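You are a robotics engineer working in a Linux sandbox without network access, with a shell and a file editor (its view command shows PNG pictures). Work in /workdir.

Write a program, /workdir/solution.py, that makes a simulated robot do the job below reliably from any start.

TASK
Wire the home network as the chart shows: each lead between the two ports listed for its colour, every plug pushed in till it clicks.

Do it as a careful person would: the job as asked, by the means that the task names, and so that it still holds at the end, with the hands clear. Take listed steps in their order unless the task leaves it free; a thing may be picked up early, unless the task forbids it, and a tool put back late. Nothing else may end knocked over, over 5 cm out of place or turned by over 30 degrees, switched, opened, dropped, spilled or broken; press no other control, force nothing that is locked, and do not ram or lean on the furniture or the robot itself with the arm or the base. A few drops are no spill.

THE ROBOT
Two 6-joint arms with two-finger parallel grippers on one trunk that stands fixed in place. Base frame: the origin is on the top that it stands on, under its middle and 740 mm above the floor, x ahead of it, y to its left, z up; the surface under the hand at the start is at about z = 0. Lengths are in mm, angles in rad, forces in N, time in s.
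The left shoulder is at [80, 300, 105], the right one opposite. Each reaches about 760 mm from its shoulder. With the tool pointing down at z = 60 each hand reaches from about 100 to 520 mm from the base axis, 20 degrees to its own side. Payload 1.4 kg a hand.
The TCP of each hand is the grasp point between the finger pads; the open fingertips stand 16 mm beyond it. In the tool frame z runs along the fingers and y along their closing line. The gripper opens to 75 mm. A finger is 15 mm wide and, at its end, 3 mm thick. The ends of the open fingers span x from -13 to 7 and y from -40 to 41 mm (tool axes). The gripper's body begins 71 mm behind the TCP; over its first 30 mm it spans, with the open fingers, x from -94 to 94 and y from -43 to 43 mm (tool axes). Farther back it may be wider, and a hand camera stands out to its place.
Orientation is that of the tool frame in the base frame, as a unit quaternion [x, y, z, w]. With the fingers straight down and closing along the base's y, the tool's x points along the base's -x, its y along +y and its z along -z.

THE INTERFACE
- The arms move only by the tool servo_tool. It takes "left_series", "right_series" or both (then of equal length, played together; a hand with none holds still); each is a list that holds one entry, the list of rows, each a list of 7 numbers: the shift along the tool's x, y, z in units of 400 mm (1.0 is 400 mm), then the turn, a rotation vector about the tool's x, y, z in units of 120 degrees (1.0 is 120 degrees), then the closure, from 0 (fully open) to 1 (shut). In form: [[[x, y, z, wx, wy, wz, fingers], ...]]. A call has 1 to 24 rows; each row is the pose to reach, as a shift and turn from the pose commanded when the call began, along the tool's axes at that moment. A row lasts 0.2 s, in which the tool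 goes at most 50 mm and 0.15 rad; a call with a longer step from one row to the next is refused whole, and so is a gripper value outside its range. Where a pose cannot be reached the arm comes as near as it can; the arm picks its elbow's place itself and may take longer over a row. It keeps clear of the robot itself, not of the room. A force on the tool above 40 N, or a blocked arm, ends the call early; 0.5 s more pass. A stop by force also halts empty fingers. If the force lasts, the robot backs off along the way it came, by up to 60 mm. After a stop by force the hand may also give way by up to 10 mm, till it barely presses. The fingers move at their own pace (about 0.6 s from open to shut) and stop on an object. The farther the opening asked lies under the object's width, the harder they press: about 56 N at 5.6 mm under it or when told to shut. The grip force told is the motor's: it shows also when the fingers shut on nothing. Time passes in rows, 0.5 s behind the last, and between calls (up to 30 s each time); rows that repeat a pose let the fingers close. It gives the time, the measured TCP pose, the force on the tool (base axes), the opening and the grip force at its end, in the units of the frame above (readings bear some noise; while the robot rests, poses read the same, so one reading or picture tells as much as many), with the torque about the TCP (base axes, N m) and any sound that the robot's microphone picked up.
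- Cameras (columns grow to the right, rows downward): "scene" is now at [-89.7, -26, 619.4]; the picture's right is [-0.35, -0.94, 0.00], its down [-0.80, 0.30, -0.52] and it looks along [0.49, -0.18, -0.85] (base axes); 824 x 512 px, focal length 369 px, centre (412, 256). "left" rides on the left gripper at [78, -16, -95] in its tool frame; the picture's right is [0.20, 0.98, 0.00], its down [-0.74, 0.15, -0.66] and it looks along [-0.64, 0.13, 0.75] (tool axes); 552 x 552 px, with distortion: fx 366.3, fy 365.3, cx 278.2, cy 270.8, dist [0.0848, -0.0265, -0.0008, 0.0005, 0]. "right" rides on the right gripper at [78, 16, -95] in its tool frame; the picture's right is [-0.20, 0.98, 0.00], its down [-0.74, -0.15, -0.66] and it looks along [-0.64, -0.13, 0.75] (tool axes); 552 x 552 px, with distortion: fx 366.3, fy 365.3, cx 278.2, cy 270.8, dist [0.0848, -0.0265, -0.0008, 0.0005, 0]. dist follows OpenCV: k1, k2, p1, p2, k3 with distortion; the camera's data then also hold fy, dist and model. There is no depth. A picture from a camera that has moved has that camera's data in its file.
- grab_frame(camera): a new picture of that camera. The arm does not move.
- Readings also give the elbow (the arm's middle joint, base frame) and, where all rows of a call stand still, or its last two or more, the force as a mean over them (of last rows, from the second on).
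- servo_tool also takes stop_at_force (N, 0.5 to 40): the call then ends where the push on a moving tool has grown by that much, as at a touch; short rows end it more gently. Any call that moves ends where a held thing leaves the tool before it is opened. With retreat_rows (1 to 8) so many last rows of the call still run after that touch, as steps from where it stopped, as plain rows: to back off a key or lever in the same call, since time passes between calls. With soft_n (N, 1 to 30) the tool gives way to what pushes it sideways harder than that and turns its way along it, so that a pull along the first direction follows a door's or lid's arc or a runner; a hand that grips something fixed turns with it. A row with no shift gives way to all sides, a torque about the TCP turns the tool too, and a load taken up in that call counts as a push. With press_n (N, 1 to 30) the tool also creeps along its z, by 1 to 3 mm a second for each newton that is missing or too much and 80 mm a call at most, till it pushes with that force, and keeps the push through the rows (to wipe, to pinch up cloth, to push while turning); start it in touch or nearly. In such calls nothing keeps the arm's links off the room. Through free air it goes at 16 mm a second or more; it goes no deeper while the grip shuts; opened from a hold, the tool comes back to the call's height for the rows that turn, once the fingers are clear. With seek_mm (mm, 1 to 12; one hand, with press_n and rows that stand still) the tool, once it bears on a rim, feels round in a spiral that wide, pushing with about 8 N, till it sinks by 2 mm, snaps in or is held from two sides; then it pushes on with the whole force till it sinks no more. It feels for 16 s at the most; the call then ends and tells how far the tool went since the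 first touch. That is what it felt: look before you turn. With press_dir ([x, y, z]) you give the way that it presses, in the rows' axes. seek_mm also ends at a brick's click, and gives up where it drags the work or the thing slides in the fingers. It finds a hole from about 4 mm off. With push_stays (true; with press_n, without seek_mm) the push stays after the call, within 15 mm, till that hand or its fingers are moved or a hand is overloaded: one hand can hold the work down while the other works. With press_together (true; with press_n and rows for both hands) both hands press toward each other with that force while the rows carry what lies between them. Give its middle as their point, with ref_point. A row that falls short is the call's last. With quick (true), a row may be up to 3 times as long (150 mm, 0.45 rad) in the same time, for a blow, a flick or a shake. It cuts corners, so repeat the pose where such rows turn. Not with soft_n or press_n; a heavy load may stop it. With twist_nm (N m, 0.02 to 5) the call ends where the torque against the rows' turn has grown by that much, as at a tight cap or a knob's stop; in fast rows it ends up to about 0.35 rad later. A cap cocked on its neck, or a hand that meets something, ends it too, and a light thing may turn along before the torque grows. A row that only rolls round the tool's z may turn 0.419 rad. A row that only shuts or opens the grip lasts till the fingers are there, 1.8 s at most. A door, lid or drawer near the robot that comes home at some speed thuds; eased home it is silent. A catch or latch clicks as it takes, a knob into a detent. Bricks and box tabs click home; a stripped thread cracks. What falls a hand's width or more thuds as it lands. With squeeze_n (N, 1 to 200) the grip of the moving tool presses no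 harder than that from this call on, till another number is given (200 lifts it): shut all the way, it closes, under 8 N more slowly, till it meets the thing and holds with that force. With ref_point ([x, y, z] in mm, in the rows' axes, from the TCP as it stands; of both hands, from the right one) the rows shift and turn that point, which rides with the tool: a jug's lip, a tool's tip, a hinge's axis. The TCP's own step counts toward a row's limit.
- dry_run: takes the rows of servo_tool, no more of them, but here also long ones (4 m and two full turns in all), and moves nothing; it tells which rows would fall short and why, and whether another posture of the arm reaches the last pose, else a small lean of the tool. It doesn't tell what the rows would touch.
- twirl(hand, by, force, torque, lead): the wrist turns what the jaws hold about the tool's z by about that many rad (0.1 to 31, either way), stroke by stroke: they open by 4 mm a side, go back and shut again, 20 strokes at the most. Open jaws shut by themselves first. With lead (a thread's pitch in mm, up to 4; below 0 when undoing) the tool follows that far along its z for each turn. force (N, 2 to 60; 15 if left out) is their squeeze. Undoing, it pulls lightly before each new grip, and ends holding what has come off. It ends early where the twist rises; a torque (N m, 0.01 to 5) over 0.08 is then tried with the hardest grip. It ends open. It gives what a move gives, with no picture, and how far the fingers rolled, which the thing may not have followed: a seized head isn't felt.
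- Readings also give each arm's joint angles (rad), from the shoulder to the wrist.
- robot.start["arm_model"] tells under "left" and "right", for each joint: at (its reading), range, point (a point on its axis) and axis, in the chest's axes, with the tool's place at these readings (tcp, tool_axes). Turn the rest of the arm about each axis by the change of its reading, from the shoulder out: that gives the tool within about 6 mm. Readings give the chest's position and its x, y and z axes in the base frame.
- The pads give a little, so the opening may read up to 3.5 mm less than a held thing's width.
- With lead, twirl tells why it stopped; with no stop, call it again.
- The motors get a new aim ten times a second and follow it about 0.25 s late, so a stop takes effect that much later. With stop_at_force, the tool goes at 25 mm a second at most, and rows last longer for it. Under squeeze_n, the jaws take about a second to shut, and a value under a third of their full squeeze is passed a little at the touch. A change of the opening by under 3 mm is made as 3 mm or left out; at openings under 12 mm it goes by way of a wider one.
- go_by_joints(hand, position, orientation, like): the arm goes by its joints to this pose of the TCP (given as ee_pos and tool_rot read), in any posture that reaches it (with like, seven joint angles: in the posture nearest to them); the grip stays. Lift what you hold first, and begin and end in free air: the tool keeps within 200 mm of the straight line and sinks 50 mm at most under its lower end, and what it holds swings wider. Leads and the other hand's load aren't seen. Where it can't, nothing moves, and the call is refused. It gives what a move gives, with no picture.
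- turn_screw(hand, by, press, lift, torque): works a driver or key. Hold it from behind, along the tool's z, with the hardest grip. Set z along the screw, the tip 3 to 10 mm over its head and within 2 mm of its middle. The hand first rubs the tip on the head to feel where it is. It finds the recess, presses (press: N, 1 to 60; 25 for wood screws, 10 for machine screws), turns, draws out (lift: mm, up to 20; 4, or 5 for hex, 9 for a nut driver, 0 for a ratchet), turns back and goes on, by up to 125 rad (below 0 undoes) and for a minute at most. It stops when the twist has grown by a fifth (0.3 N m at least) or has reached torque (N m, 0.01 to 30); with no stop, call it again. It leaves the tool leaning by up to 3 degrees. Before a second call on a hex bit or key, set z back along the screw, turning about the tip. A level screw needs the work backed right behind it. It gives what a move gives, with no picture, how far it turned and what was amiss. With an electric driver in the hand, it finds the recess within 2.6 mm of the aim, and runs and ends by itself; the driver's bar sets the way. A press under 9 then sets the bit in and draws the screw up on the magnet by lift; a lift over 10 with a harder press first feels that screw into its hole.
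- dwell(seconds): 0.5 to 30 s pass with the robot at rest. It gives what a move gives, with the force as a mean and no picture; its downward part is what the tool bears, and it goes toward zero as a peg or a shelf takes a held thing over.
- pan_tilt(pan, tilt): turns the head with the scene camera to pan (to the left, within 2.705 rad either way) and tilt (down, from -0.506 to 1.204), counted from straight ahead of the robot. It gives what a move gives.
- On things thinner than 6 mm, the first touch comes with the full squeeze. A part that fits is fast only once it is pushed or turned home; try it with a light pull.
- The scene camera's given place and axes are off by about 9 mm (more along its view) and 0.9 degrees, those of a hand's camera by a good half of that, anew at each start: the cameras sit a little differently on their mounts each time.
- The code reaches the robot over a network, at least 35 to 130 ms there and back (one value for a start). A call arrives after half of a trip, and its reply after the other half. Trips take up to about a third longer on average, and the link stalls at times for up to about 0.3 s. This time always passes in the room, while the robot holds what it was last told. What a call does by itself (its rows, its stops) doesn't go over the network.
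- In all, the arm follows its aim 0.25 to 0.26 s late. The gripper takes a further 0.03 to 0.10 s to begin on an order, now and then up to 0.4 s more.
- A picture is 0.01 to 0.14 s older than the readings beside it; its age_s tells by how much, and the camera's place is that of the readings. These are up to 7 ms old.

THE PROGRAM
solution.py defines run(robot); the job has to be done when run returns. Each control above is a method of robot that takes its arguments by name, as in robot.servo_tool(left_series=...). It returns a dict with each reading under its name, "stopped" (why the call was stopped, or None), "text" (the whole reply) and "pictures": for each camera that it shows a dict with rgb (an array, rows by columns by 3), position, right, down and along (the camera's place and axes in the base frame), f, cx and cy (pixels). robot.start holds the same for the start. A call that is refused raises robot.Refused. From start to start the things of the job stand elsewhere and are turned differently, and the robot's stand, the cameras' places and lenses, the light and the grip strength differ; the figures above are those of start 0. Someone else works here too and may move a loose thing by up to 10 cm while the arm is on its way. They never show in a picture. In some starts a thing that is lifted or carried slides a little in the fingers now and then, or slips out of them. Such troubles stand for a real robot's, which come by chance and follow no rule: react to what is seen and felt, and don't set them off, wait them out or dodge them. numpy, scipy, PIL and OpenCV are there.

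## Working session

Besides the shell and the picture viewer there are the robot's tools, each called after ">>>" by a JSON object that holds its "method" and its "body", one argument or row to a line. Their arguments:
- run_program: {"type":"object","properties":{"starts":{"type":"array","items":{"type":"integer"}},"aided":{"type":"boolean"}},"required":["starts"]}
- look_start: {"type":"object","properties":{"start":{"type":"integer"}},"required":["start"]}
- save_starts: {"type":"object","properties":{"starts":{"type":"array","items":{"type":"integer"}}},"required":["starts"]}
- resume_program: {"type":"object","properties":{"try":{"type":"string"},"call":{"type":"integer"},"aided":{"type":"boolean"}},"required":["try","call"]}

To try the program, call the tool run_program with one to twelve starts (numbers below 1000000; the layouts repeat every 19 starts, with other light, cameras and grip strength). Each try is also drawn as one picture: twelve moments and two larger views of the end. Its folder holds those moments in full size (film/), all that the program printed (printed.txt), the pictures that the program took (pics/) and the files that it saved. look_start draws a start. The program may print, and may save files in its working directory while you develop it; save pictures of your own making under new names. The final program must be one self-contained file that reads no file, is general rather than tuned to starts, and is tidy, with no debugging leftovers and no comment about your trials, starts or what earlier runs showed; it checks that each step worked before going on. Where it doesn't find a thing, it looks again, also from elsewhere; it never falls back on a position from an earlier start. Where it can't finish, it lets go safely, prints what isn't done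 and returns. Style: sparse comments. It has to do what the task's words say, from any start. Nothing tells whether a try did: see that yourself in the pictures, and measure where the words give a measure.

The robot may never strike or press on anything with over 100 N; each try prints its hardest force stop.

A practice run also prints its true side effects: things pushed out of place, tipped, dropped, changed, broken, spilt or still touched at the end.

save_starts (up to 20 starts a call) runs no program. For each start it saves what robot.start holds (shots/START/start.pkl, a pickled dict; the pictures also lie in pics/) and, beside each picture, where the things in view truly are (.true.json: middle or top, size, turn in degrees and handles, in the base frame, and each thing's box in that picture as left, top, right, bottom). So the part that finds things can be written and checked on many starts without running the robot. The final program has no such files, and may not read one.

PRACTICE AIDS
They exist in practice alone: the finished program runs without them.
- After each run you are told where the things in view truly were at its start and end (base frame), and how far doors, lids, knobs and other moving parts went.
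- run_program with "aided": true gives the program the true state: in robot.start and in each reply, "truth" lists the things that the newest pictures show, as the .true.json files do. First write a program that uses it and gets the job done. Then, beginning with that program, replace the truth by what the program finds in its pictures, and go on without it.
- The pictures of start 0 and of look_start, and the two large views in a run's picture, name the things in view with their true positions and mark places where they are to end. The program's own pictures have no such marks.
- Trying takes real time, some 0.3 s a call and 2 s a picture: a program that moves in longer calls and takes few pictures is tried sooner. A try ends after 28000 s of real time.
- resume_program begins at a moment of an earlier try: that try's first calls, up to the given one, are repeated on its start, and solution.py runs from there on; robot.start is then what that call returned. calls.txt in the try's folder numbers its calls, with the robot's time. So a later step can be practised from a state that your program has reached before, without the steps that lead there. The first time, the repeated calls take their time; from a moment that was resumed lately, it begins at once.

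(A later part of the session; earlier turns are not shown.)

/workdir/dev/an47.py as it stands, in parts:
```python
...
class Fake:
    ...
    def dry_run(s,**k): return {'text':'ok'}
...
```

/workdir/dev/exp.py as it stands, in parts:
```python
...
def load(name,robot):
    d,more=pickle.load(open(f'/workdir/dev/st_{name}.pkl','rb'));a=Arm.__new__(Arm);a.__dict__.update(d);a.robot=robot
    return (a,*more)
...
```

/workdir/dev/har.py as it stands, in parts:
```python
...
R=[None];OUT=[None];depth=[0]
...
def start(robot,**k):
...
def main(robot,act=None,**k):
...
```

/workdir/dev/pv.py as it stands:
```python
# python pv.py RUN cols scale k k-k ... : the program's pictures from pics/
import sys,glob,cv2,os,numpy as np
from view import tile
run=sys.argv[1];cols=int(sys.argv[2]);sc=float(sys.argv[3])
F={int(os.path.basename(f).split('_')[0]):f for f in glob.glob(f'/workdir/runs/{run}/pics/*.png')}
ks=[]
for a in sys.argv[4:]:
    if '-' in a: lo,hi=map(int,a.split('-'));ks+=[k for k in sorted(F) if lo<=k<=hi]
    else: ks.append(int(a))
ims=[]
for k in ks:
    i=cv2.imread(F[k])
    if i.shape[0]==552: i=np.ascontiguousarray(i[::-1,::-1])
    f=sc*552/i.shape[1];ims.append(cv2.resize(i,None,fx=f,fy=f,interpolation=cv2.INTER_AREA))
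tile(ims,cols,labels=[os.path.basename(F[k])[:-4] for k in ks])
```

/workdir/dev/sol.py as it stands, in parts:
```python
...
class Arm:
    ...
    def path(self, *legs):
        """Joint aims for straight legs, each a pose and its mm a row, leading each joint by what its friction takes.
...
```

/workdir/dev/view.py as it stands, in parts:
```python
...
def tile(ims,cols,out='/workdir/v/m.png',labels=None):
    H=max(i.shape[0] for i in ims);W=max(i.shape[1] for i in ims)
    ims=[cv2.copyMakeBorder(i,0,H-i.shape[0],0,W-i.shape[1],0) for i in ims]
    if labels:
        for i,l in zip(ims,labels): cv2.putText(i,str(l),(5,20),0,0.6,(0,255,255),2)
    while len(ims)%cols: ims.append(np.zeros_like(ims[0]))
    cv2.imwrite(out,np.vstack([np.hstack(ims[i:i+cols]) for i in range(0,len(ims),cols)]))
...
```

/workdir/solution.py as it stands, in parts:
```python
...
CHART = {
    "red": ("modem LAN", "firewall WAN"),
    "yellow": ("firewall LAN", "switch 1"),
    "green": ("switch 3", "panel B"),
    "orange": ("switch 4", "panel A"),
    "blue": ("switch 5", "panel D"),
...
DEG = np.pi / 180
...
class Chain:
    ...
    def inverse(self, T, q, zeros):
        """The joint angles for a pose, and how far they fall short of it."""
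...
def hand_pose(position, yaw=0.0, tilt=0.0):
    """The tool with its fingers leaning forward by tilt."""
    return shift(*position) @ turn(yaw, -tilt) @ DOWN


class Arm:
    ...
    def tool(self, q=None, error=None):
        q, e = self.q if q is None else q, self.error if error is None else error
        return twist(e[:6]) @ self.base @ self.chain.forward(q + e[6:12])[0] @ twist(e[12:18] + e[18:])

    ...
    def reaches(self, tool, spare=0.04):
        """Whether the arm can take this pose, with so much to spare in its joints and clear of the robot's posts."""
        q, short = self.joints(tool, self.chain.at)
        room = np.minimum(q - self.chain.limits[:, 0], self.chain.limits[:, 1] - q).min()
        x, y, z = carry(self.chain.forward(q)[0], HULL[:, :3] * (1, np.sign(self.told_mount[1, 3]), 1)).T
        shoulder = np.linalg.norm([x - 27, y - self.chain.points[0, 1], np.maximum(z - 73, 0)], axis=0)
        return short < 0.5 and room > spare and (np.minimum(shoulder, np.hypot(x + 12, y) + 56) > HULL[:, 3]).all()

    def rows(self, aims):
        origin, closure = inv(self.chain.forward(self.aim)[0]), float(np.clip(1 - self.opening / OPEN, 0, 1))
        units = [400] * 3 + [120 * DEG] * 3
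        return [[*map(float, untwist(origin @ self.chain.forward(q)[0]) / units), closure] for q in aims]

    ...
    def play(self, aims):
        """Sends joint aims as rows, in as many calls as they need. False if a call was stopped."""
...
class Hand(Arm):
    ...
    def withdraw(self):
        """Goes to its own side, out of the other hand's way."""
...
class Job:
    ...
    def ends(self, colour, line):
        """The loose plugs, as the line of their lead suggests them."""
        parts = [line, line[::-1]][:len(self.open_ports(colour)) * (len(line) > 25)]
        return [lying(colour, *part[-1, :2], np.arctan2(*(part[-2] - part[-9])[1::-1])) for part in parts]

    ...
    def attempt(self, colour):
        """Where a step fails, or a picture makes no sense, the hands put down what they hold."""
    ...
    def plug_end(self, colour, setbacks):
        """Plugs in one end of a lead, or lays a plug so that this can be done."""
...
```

View /workdir/v/m.png

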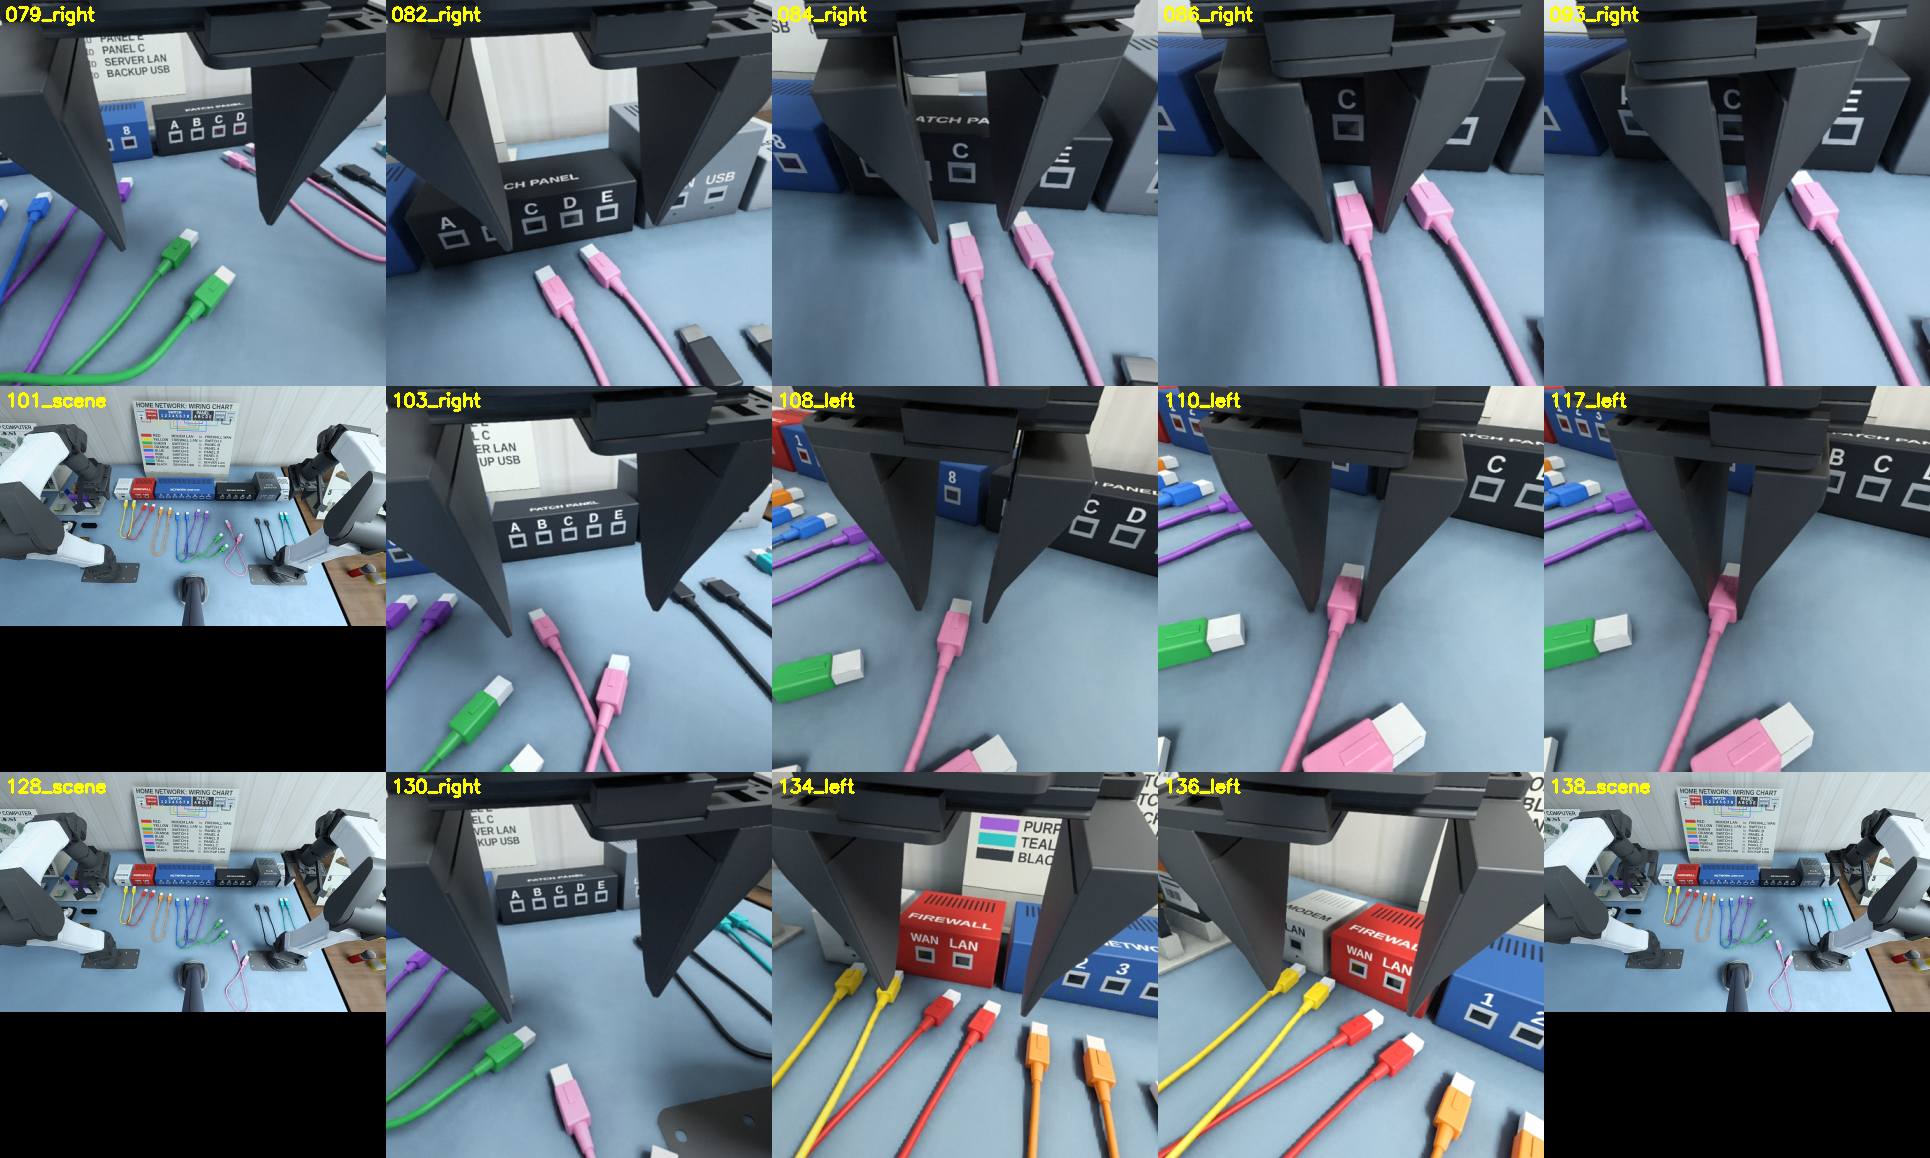

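```bash
cd /workdir/dev; python pv.py 052_start229 6 0.58 411-502
```

```text
(no output)
```

View /workdir/v/m.png

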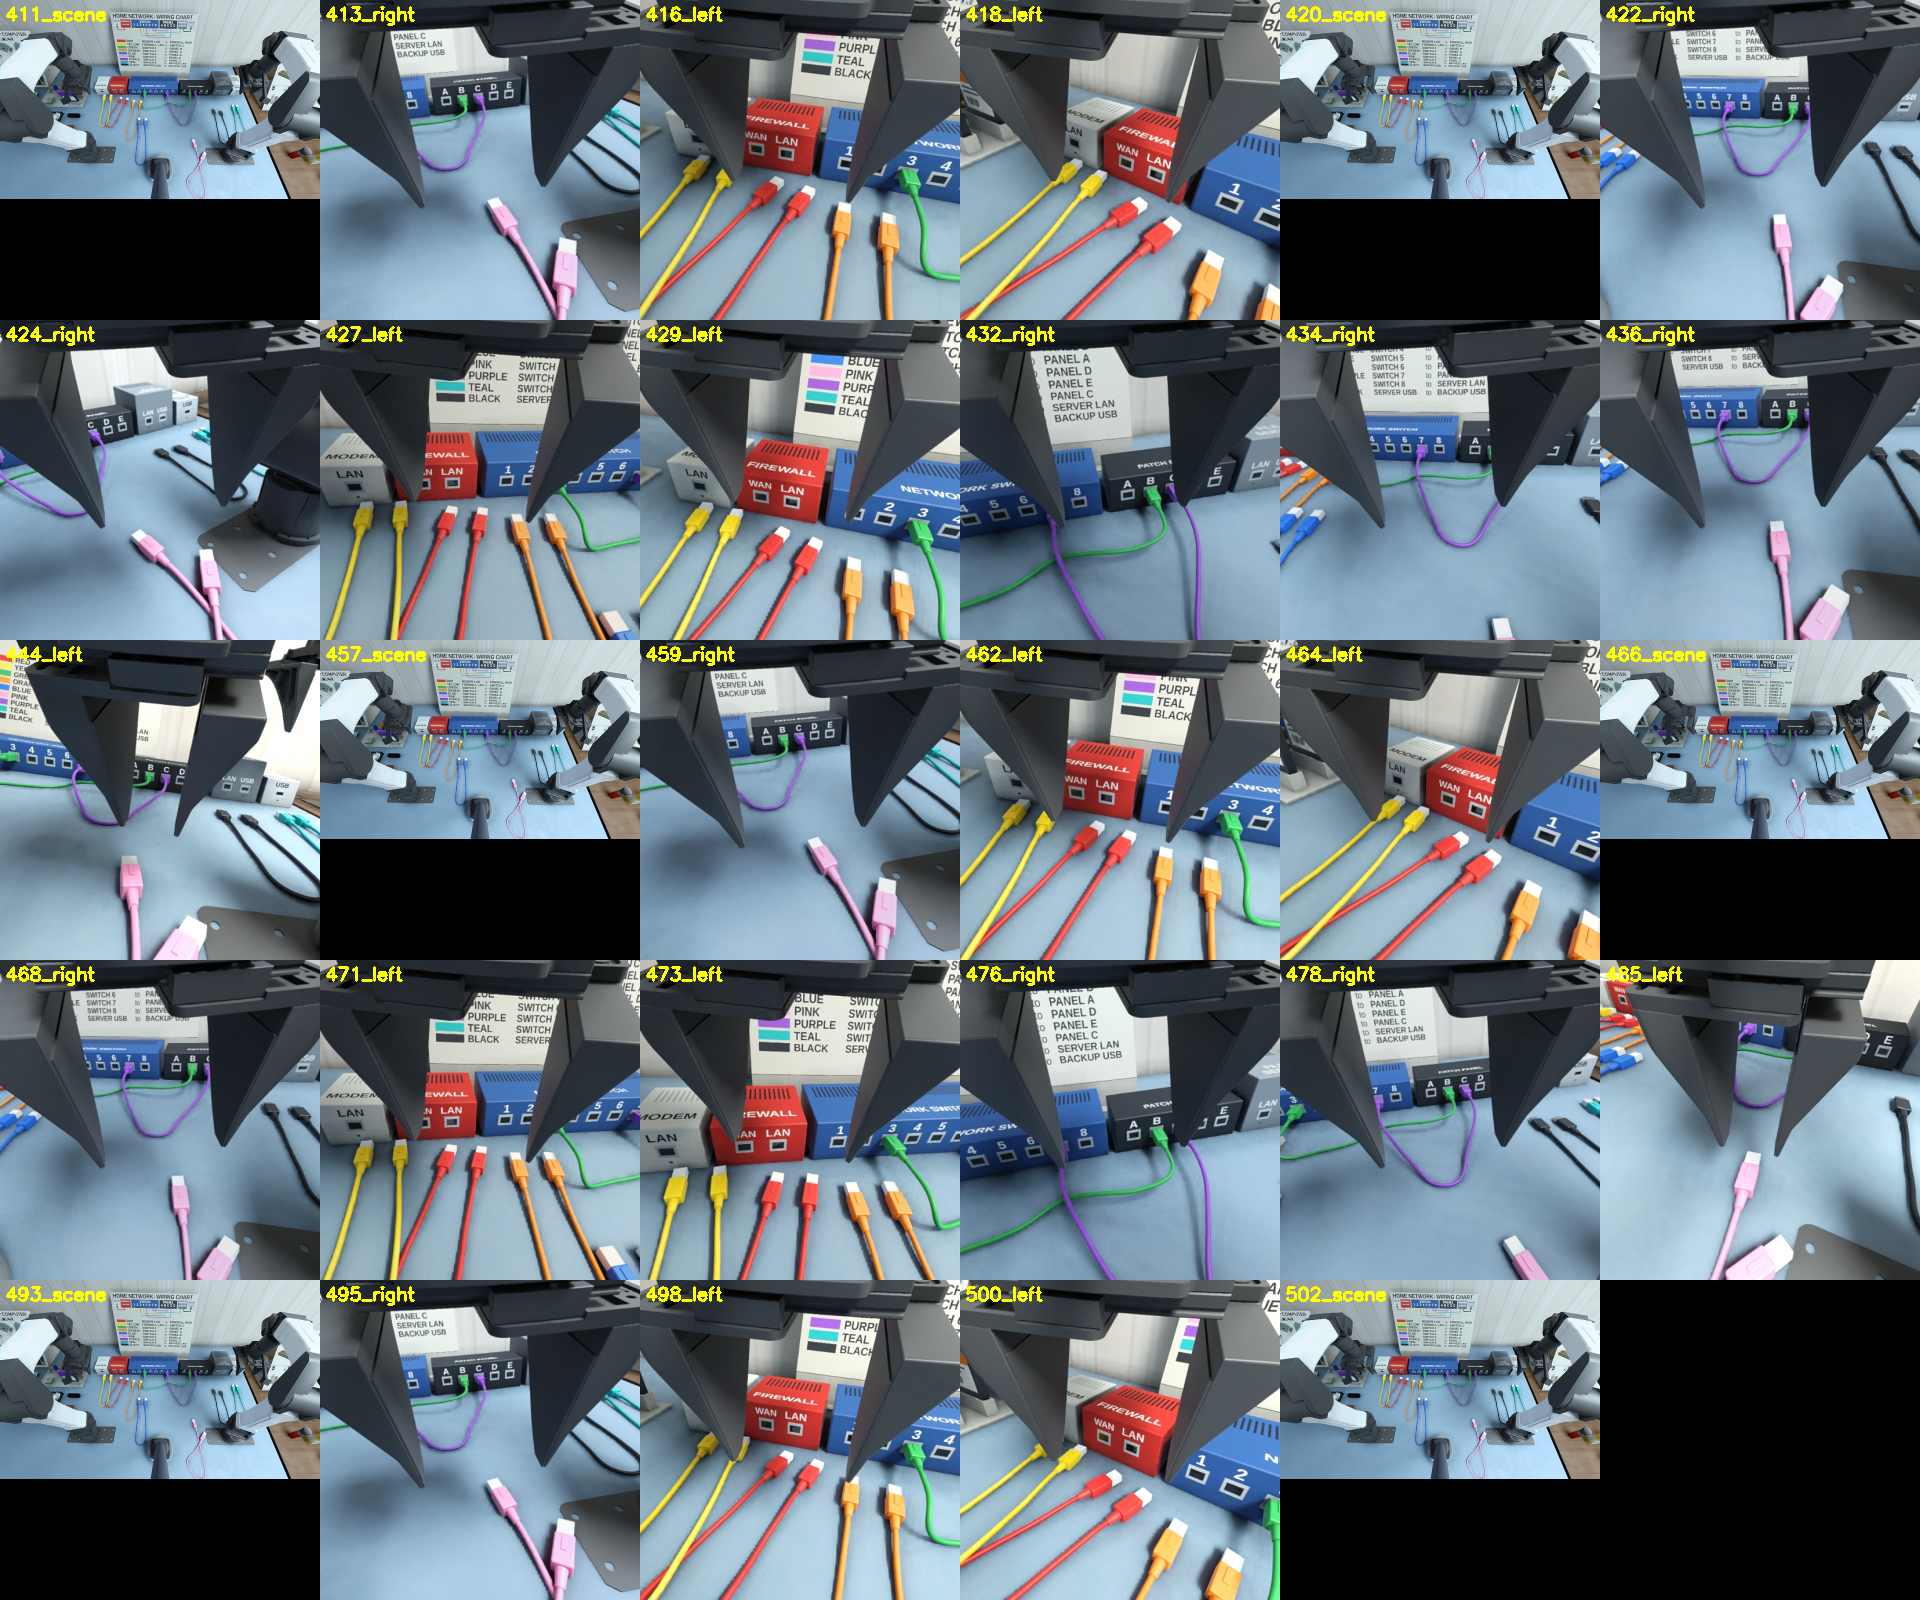

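```bash
cd /workdir/dev; cat trace_.py; sed -n 1,60p har.py; cat ../src/e_kin.py; cat ../runs/052_start229/pics/485_left.json | head -c 900; ls ../shots | tr '\n' ' '; ls ../tmp | grep -i "st_\|job_\|dry\|reach" | tr '\n' ' '; grep -l dry_run *.py | tr '\n' ' '
```

```text
import pickle,time,sys,glob,numpy as np
np.set_printoptions(precision=2,suppress=True,linewidth=220)
class Handover(BaseException): pass
def entries(run):
    for name in sorted(glob.glob(sorted(glob.glob(f'/workdir/runs/{run}*'),key=len)[0]+'/log*.pkl')):
        f=open(name,'rb')
        try:
            while 1: yield pickle.load(f)
        except (EOFError,pickle.UnpicklingError): pass
def unpack(r):
    import cv2
    if r.get('pictures'): r={**r,'pictures':{c:{**p,'rgb':cv2.imdecode(p['rgb'],1) if p['rgb'].ndim<3 else p['rgb']} for c,p in r['pictures'].items()}}
    return r
class Proxy:
    """replay=(run,n): the first n calls are answered from that run's log; stop=True raises Handover after them."""
    def __init__(s,robot,replay=None,stop=False,out='log00.pkl',limit=2000):
        s.limit=limit;s.part=0
        s._r=robot; s.Refused=robot.Refused if robot else ZeroDivisionError; s.calls=0; s.n=0; s.upto=0; s.stop=stop; s.off=0
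        if replay:
            s.src=entries(replay[0]); s.start=next(s.src)[2]; s.upto=replay[1]
        else: s.start=robot.start
        s.f=open(out,'wb'); s.put(('start',None,s.start))
    def put(s,e):
        pickle.dump(e,s.f); s.f.flush(); s.n+=1
        if s.f.tell()>36e6: s.part+=1;s.f=open('log%02d.pkl'%s.part,'wb')
    def __getattr__(s,name):
        def call(**kw):
            if s.calls<s.upto:
                e=next(s.src)
                while e[0] in('plug','note'): e=next(s.src)
                if e[0]!=name: raise SystemExit(f'REPLAY DIVERGED at call {s.calls+1}: {e[0]} vs {name}')
                if e[1]!=kw and not s.off: s.off=1; print('REPLAY ARGS DIFFER at call',s.calls+1)
                s.calls+=1; s.put(e)
                if 'refused' in e[2]: raise s.Refused(e[2]['refused'])
                s.last=unpack(e[2]); return s.last
            if s.stop:
                s.stop=False; print('HANDOVER'); raise Handover()
            s.calls+=1
            try: r=getattr(s._r,name)(**kw)
            except s.Refused as x: s.put((name,kw,{'refused':str(x)})); raise
            s.last=r
            rr=dict(r)
            if r.get('clock',0)>s.limit: s.limit=1e9;raise Handover()
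            if rr.get('pictures'):
                import cv2
                rr['pictures']={c:{**p,'rgb':cv2.imencode('.png',p['rgb'],[cv2.IMWRITE_PNG_COMPRESSION,1])[1]} for c,p in r['pictures'].items()}
            s.put((name,kw,rr))
            return r
        return call
"""dev harness: logs calls of the skills."""
import sys,functools,pickle,time
sys.path.insert(0,'/workdir/dev')
import sol
from sol import *
from trace_ import Proxy,Handover
R=[None];OUT=[None];depth=[0]
def f6(T): return np.r_[T[:3,3],angles(T)/DEG]
def short(a):
    if isinstance(a,np.ndarray):
        if a.shape==(4,4): return '<'+' '.join('%.1f'%v for v in f6(a)[:3])+' | '+' '.join('%.0f'%v for v in f6(a)[3:])+'>'
        if a.dtype==bool: return f'{a.sum()}/{len(a)}'
        if a.size<10: return '['+' '.join('%.2f'%v for v in a.ravel())+']'
        return '.'
    if isinstance(a,(list,tuple)): return '('+','.join(short(x) for x in a[:6])+')'
    if isinstance(a,dict): return '{'+','.join(f'{short(k)}:{short(v)}' for k,v in a.items())+'}'
    if isinstance(a,Arm): return a.side[0].upper()
    if isinstance(a,(float,np.floating)): return '%.2f'%a
    if isinstance(a,(str,int,bool,np.bool_,np.integer)) or a is None: return str(a)
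    return '.'
_t=[0]
def CLOCK(t):
    _t[0]=(t or {}).get('clock',_t[0]);return _t[0]
def say(*a):
    r=R[0];t=getattr(r,'last',None) if 'last' in r.__dict__ else None
    print('%4d %4.0f'%(r.n-1,CLOCK(t)),' '*depth[0],*a,file=OUT[0],flush=True)
def watch(owner,name,enter=True,after=None,args=True):
    f=getattr(owner,name)
    @functools.wraps(f)
    def g(*a,**k):
        s=name+(' '+' '.join(short(x) for x in a if short(x)!='.') if args else '')
        if enter: say(s)
        depth[0]+=1
        try: r=f(*a,**k)
        except Mishap as e:
            depth[0]-=1;say(name,'MISHAP',e);raise
        except Exception as e:
            import traceback
            depth[0]-=1;say(name,'MISHAP BUG',repr(e))
            if not hasattr(e,'told'): e.told=1;print('BUG',traceback.format_exc()[-600:])
            raise
        depth[0]-=1
        x=after(r,*a,**k) if after else ''
        if x is not None and (not enter or r is not None or x): say((name if enter else s),'->',short(r),x)
        return r
    setattr(owner,name,g)
def fit_note(r,view,colour,*a,**k):
    R[0].put(('plug',getattr(view,'k',0),dict(T=view.T,P=r[0],colour=colour)))
def after_play(r,a,aims):
    reply=R[0].last;t=reply['text']
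    if not r: return 'STOP '+str(reply['stopped'])[:150]
    if 'out of reach' in t: return 'SHORT '+t[max(0,t.find('short')-80):][:200].replace('\n',' ')
    if reply.get('heard') and reply['heard']!='snap': return 'heard '+str(reply['heard'])
def after_look(v,arm,learn=True):
    R[0].put(('note',v.k,dict(T=v.T,mount=arm.mount,width=arm.width,side=arm.side,placed=v.placed,held=arm.held,tool=arm.tool())))
    return None if v.placed else 'NOT PLACED'
def after_picture(v,arm): v.k=R[0].n-1
def start(robot,**k):
    R[0]=robot=Proxy(robot,**k);OUT[0]=open('trace.txt','w')
    watch(Arm,'play',False,after_play,False);watch(sol,'fit_plug',False,fit_note,False)


# ---------------------------------------------------------------- kinematics

JOINTS = [0, 1, 3, 4, 5, 6]


class Chain:
    def __init__(self, model, chest):
        self.at = np.array(model["at"])[JOINTS]
        self.points = np.array(model["point"])[JOINTS] + chest
        self.axes = unit(np.array(model["axis"])[JOINTS])
        self.limits = np.array(model["range"])[JOINTS]
        self.tool = pose(Rotation.from_matrix(np.array(model["tool_axes"]).T).as_matrix(), model["tcp"] + chest)

    def forward(self, q):
        """The tool's pose and the Jacobian at the TCP."""
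        T, axes, points = np.eye(4), [], []
        for axis, point, angle in zip(self.axes, self.points, q - self.at):
            axes.append(T[:3, :3] @ axis)
            points.append(carry(T, point))
            rot = cv2.Rodrigues(axis * angle)[0]
            T = T @ pose(rot, point - rot @ point)
        T = T @ self.tool
        axes = np.array(axes)
        return T, np.vstack([np.cross(axes, T[:3, 3] - np.array(points)).T, axes.T])

    def inverse(self, T, q, zeros):
        """The joint angles for a pose, and how far they fall short of it."""
        scale = np.array([1, 1, 1, 60, 60, 60.0])
        for _ in range(50):
            now, J = self.forward(q + zeros)
            miss = scale * np.r_[T[:3, 3] - now[:3, 3], Rotation.from_matrix(T[:3, :3] @ now[:3, :3].T).as_rotvec()]
            if np.linalg.norm(miss) < 0.01:
                break
            J = J * scale[:, None]
            step = np.linalg.solve(J.T @ J + 20 * np.eye(6), J.T @ miss)
            J = J * (q != np.where(step < 0, *self.limits.T))
            step = np.linalg.solve(J.T @ J + 20 * np.eye(6), J.T @ miss)
            if np.abs(step).max() < 1e-5:
                break
            q = np.clip(q + step * min(1, 0.4 / np.abs(step).max()), *self.limits.T)
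        return q, np.linalg.norm(miss)
{"position": [-2.0, -201.5, 160.2], "right": [-0.393, 0.9079, -0.146], "down": [0.5731, 0.366, 0.7332], "along": [0.719, 0.2045, -0.6642], "f": 366.3, "cx": 278.2, "cy": 270.8, "fy": 365.3, "dist": [0.0848, -0.0265, -0.0008, 0.0005, 0], "model": "radial", "age_s": 0.035}0 1 10 11 12 13 14 15 16 17 18 2 3 4 5 6 7 8 9 job_040_start3.pkl job_041_start76.pkl job_045_start104.pkl job_047_start119.pkl st_048_start139_1504.pkl st_048_start139_3674.pkl st_048_start141_1965.pkl st_048_start141_2126.pkl st_048_start141_2251.pkl an47.py sol.py sol48.py sol49.py sol50.py sol51.py x30.py x36.py x42.py 
```

>>> {"method": "save_starts", "body": {
  "starts": [229]
}}

```text
shots/229: start.pkl, pics/000_scene.true.json, pics/000_right.true.json, pics/000_left.true.json
```

```bash
cd /workdir/dev; cat x36.py; cat x42.py; ls ../runs/*/dry* ../runs/*/*.pkl 2>/dev/null | grep -v log | head; python - <<'EOF'
import glob,os
ks=sorted(int(os.path.basename(f).split('_')[0]) for f in glob.glob('/workdir/runs/052_start229/pics/*.png'))[3:]
calls=[l.split() for l in open('/workdir/runs/052_start229/calls.txt') if 'grab_frame' in l]
print(len(ks),len(calls))
m=dict(zip(ks,calls))
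for k in 77,101,103,108,117,128,411,436,444,457,478,485,493: print(k,m[k])
EOF
```

```text
import sys,pickle,time
sys.path.insert(0,'/workdir/dev')
from sol import *
def run(robot):
    rng=np.random.default_rng(0);out=[];st=robot.start
    for side in('right','left'):
        ch=Chain(st['arm_model'][side],np.array(st['chest position']));q0=np.array(st[side+'_joint angles'])[JOINTS];T0=ch.forward(q0)[0];s=1 if side=='left' else -1
        n=0
        while n<(1500 if s<0 else 500):
            P=hand_pose((rng.uniform(60,340),s*rng.uniform(-60,480),rng.choice([15,15,15,45,80,110])),rng.uniform(-130,130)*DEG,rng.choice([8,14,30,30])*DEG)
            q,short=ch.inverse(P,ch.at,np.zeros(6))
            if short>0.5 or np.minimum(q-ch.limits[:,0],ch.limits[:,1]-q).min()<0.03: continue
            n+=1
            up=shift(0,0,140-P[2,3])@P
            rows=[[*map(float,untwist(inv(T0)@T)/([400]*3+[120*DEG]*3)),0.0] for T in (P,)]
            try: r=robot.dry_run(**{side+'_series':[rows]})
            except robot.Refused as e: r={'text':'REFUSED '+str(e)}
            if n<8: print(np.round(P[:3,3]),r)
            out.append((side,P,q,r['text']))
        pickle.dump((out,st['arm_model'],st['chest position']),open('dry.pkl','wb'))
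import har
from har import *
NOSE_ON=pose(np.array([[0,0,-1],[0,-1,0],[-1,0,0.]]),(5,0,0))
def trial(job,colour,k,y):
    H,G=job.hands[k],job.hands[1-k];s=1-2*k
    P=job.locate(colour)[k]
    job.pick(H,colour,P,FIRM[0])
    S=shift(-150,y,110)@turn(-s*80*DEG,-30*DEG)
    H.bring(raised(level(P),CARRY),S);H.go(H.holding(S),settle=True)
    S=H.tool()@H.held
    G.opening=36
    at=lambda a,b:S@NOSE_ON@shift(0,0,-b)@turn(s*a*DEG)
    q=G.joints(shift(0,0,90)@at(90,90),G.chain.at)
    say('short',q[1]);G.play([q[0]])
    for a in (0,45,90):
        G.go(at(a,40),settle=True);v=G.picture();say('G pic',a,v.k,short(inv(at(a,40))@G.tool()));R[0].put(('note',v.k,dict(T=v.T,S=S,H=H.tool(),width=H.width,colour=colour)))
        v=H.picture();say('H pic',v.k)
    R[0].grab_frame(camera='scene')
    for a in (90,0):
        G.go(at(a,40))
        rows=G.rows([G.joints(at(a,b))[0] for b in (30,20,15,10,5,0,-5,-10,-20,-30)])
        say(R[0].dry_run(**{G.side+'_series':[rows]})['text'])
        G.go(at(a,15),pace=5,settle=True);v=G.picture();say('G pic',a,v.k,short(inv(at(a,15))@G.tool()));R[0].put(('note',v.k,dict(T=v.T,S=S,H=H.tool(),width=H.width,colour=colour)))
        v=H.picture();say('H pic',v.k)
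    G.go(at(0,50),shift(0,0,90)@at(90,90));G.play([G.chain.at]);G.withdraw()
    H.bring(raised(level(P),CARRY));H.lay(level(P))
def act(job):
    for a in (('orange',0,60),('black',1,-230)):
        with job.attempt(a[0]): trial(job,*a)
def run(robot): har.main(robot,act,limit=900)
../runs/017_start0/out.pkl
../runs/017_start1/out.pkl
../runs/017_start2/out.pkl
../runs/024_start0/base.pkl
../runs/024_start13/base.pkl
../runs/024_start14/base.pkl
../runs/024_start23/base.pkl
../runs/024_start3/base.pkl
../runs/024_start8/base.pkl
../runs/026_start0/dry.pkl
827 827
77 ['62', '136.1', 's', 'grab_frame']
101 ['83', '174.3', 's', 'grab_frame']
103 ['85', '180.6', 's', 'grab_frame']
108 ['89', '190.9', 's', 'grab_frame']
117 ['97', '200.0', 's', 'grab_frame']
128 ['105', '211.4', 's', 'grab_frame']
411 ['370', '676.7', 's', 'grab_frame']
436 ['395', '723.1', 's', 'grab_frame']
444 ['402', '734.1', 's', 'grab_frame']
457 ['411', '744.8', 's', 'grab_frame']
478 ['432', '784.4', 's', 'grab_frame']
485 ['439', '795.5', 's', 'grab_frame']
493 ['446', '804.4', 's', 'grab_frame']
```

```bash
cd /workdir/dev; cp ../solution.py sol52.py; cat > ends.py <<'EOF'
# python ends.py NNN cols : the last film moment of each try, cropped to the row
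import sys,glob,cv2,numpy as np
from view import tile
ims=[];lab=[]
for d in sorted(glob.glob(f'/workdir/runs/{sys.argv[1]}_start*')):
    i=cv2.imread(sorted(glob.glob(d+'/film/*.png'))[-1]);h,w=i.shape[:2]
    c=i[int(.25*h):int(.66*h),int(.24*w):int(.82*w)];f=950/c.shape[1]
    ims.append(cv2.resize(c,None,fx=f,fy=f,interpolation=cv2.INTER_CUBIC));lab.append(d.split('start')[-1])
lo=int(sys.argv[3]) if len(sys.argv)>3 else 0
tile(ims[lo:lo+12],int(sys.argv[2]),labels=lab[lo:])
EOF
python ends.py 052 2
```

```text
(no output)
```

View /workdir/v/m.png

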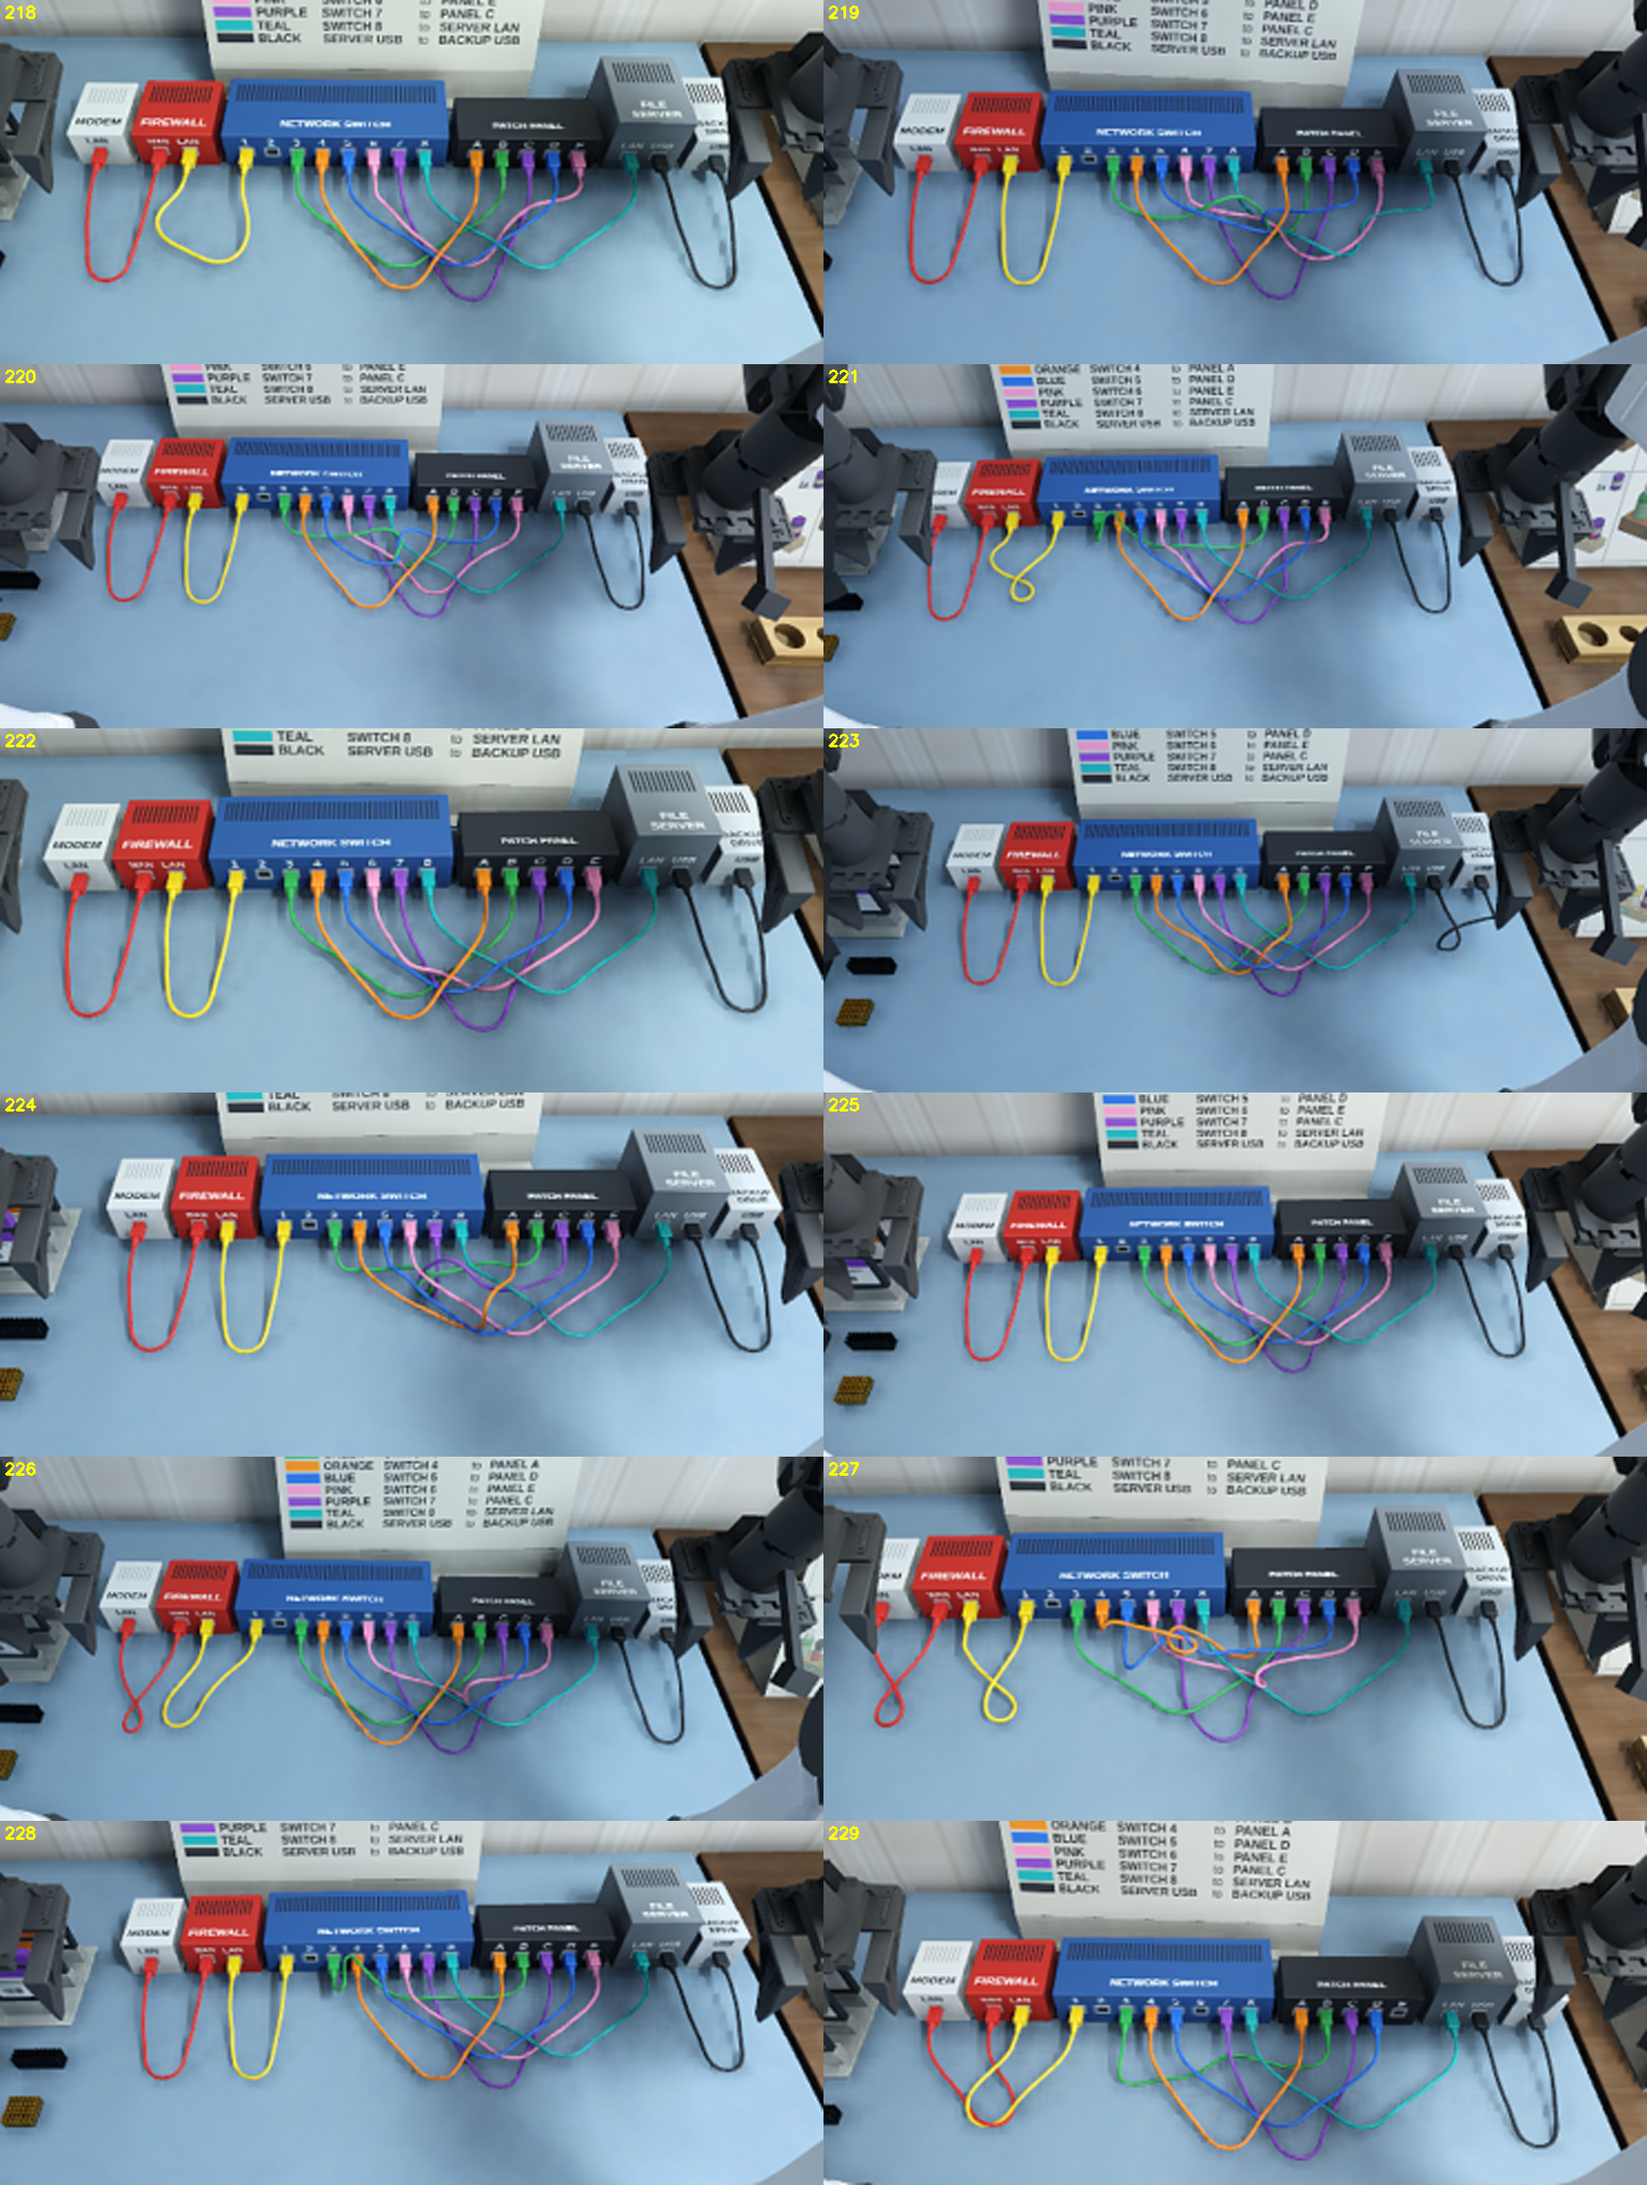

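```bash
cd /workdir/dev; cat > x53.py <<'EOF'
import har
from har import *
class Again:
    def __init__(s,robot,start):
        s._r=robot;s.Refused=robot.Refused;s.start=pickle.load(open(f'/workdir/shots/{start}/start.pkl','rb'))
    def __getattr__(s,n): return getattr(s._r,n)
def survey(job):
    rng=np.random.default_rng(0);out=[];robot=R[0]._r
    for h in job.hands:
        ch=h.chain;s=1 if h.side=='left' else -1;n=0
        h.play([ch.inverse(hand_pose((300,s*60,150),0,20*DEG),ch.at,np.zeros(6))[0]])
        while n<450:
            P=hand_pose((rng.uniform(60,330),s*rng.uniform(-330,80),rng.choice([15,15,15,45,80,110])),rng.uniform(-100,100)*DEG,rng.choice([0,8,14,30,30])*DEG)
            if not h.reaches(h.tool(ch.inverse(P,ch.at,np.zeros(6))[0])): continue
            q,short_=ch.inverse(P,ch.at,np.zeros(6))
            if short_>0.5: continue
            n+=1
            try: r=robot.dry_run(**{h.side+'_series':[h.rows([q])]})
            except robot.Refused as e: r={'text':'REFUSED '+str(e)}
            out.append((h.side,P,q,r['text']))
        h.withdraw()
    pickle.dump((out,robot.start['arm_model'],robot.start['chest position']),open('dry.pkl','wb'))
def act(job):
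    for k in range(3):
        with job.attempt('pink'): job.plug_end('pink',k)
    for h in job.hands: h.withdraw()
    survey(job)
def run(robot):
    init=Job.__init__
    def i(s,r):
        init(s,r);s.plugged.update({p:c for c in('purple','green') for p in CHART[c]})
    Job.__init__=i
    har.main(Again(robot,229),act,limit=3000)
EOF
printf 'import sys\nsys.path.insert(0,"/workdir/dev")\nfrom x53 import run\n' > ../solution.py
```

```text
(no output)
```

>>> {"method": "resume_program", "body": {
  "try": "052_start229",
  "call": 370
}}

```text
start 229: the program ran to its end; ended at 1074 s after 1067 calls; force stops 0; side effects: none; picture: runs/054_start229/film.png
truly, at the start (base frame, mm): red patch lead middle [249.0, 241.0, 5.0]; red plug middle [344.0, 231.0, 6.0], turned -109.0 degrees; red plug middle [338.0, 194.0, 6.0], turned -108.0 degrees; yellow patch lead middle [263.0, 292.0, 5.0]; yellow plug middle [360.0, 320.0, 6.0], turned -84.0 degrees; yellow plug middle [358.0, 282.0, 6.0], turned -83.0 degrees; green patch lead middle [160.0, 8.0, 3.0]; green plug middle [268.0, -23.0, 6.0], turned -115.0 degrees; green plug middle [251.0, -59.0, 6.0], turned -116.0 degrees; orange patch lead middle [210.0, 140.0, 3.0]; orange plug middle [322.0, 152.0, 6.0], turned -94.0 degrees; orange plug middle [319.0, 112.0, 6.0], turned -94.0 degrees; blue patch lead middle [184.0, 38.0, 7.0]; blue plug middle [291.0, 73.0, 6.0], turned -82.0 degrees; blue plug middle [297.0, 35.0, 7.0], turned -83.0 degrees; pink patch lead middle [236.0, -245.0, 3.0]
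truly, at the end (base frame, mm): red patch lead middle [249.0, 241.0, 5.0]; red plug middle [344.0, 231.0, 6.0], turned -109.0 degrees; red plug middle [338.0, 194.0, 6.0], turned -108.0 degrees; yellow patch lead middle [263.0, 292.0, 5.0]; yellow plug middle [360.0, 320.0, 6.0], turned -84.0 degrees; yellow plug middle [358.0, 282.0, 6.0], turned -83.0 degrees; green patch lead middle [187.0, -64.0, 5.0]; green plug middle [226.0, -157.0, 9.0], turned -133.0 degrees; green plug middle [244.0, -153.0, 6.0], turned -136.0 degrees; orange patch lead middle [211.0, 143.0, 3.0]; orange plug middle [322.0, 152.0, 6.0], turned -94.0 degrees; orange plug middle [320.0, 113.0, 6.0], turned -100.0 degrees; blue patch lead middle [118.0, 56.0, 3.0]; blue plug middle [216.0, 111.0, 6.0], turned -77.0 degrees; blue plug middle [236.0, 43.0, 6.0], turned -87.0 degrees; pink patch lead middle [247.0, -57.0, 19.0]
plugged 5 cpu 81 clock 961
```

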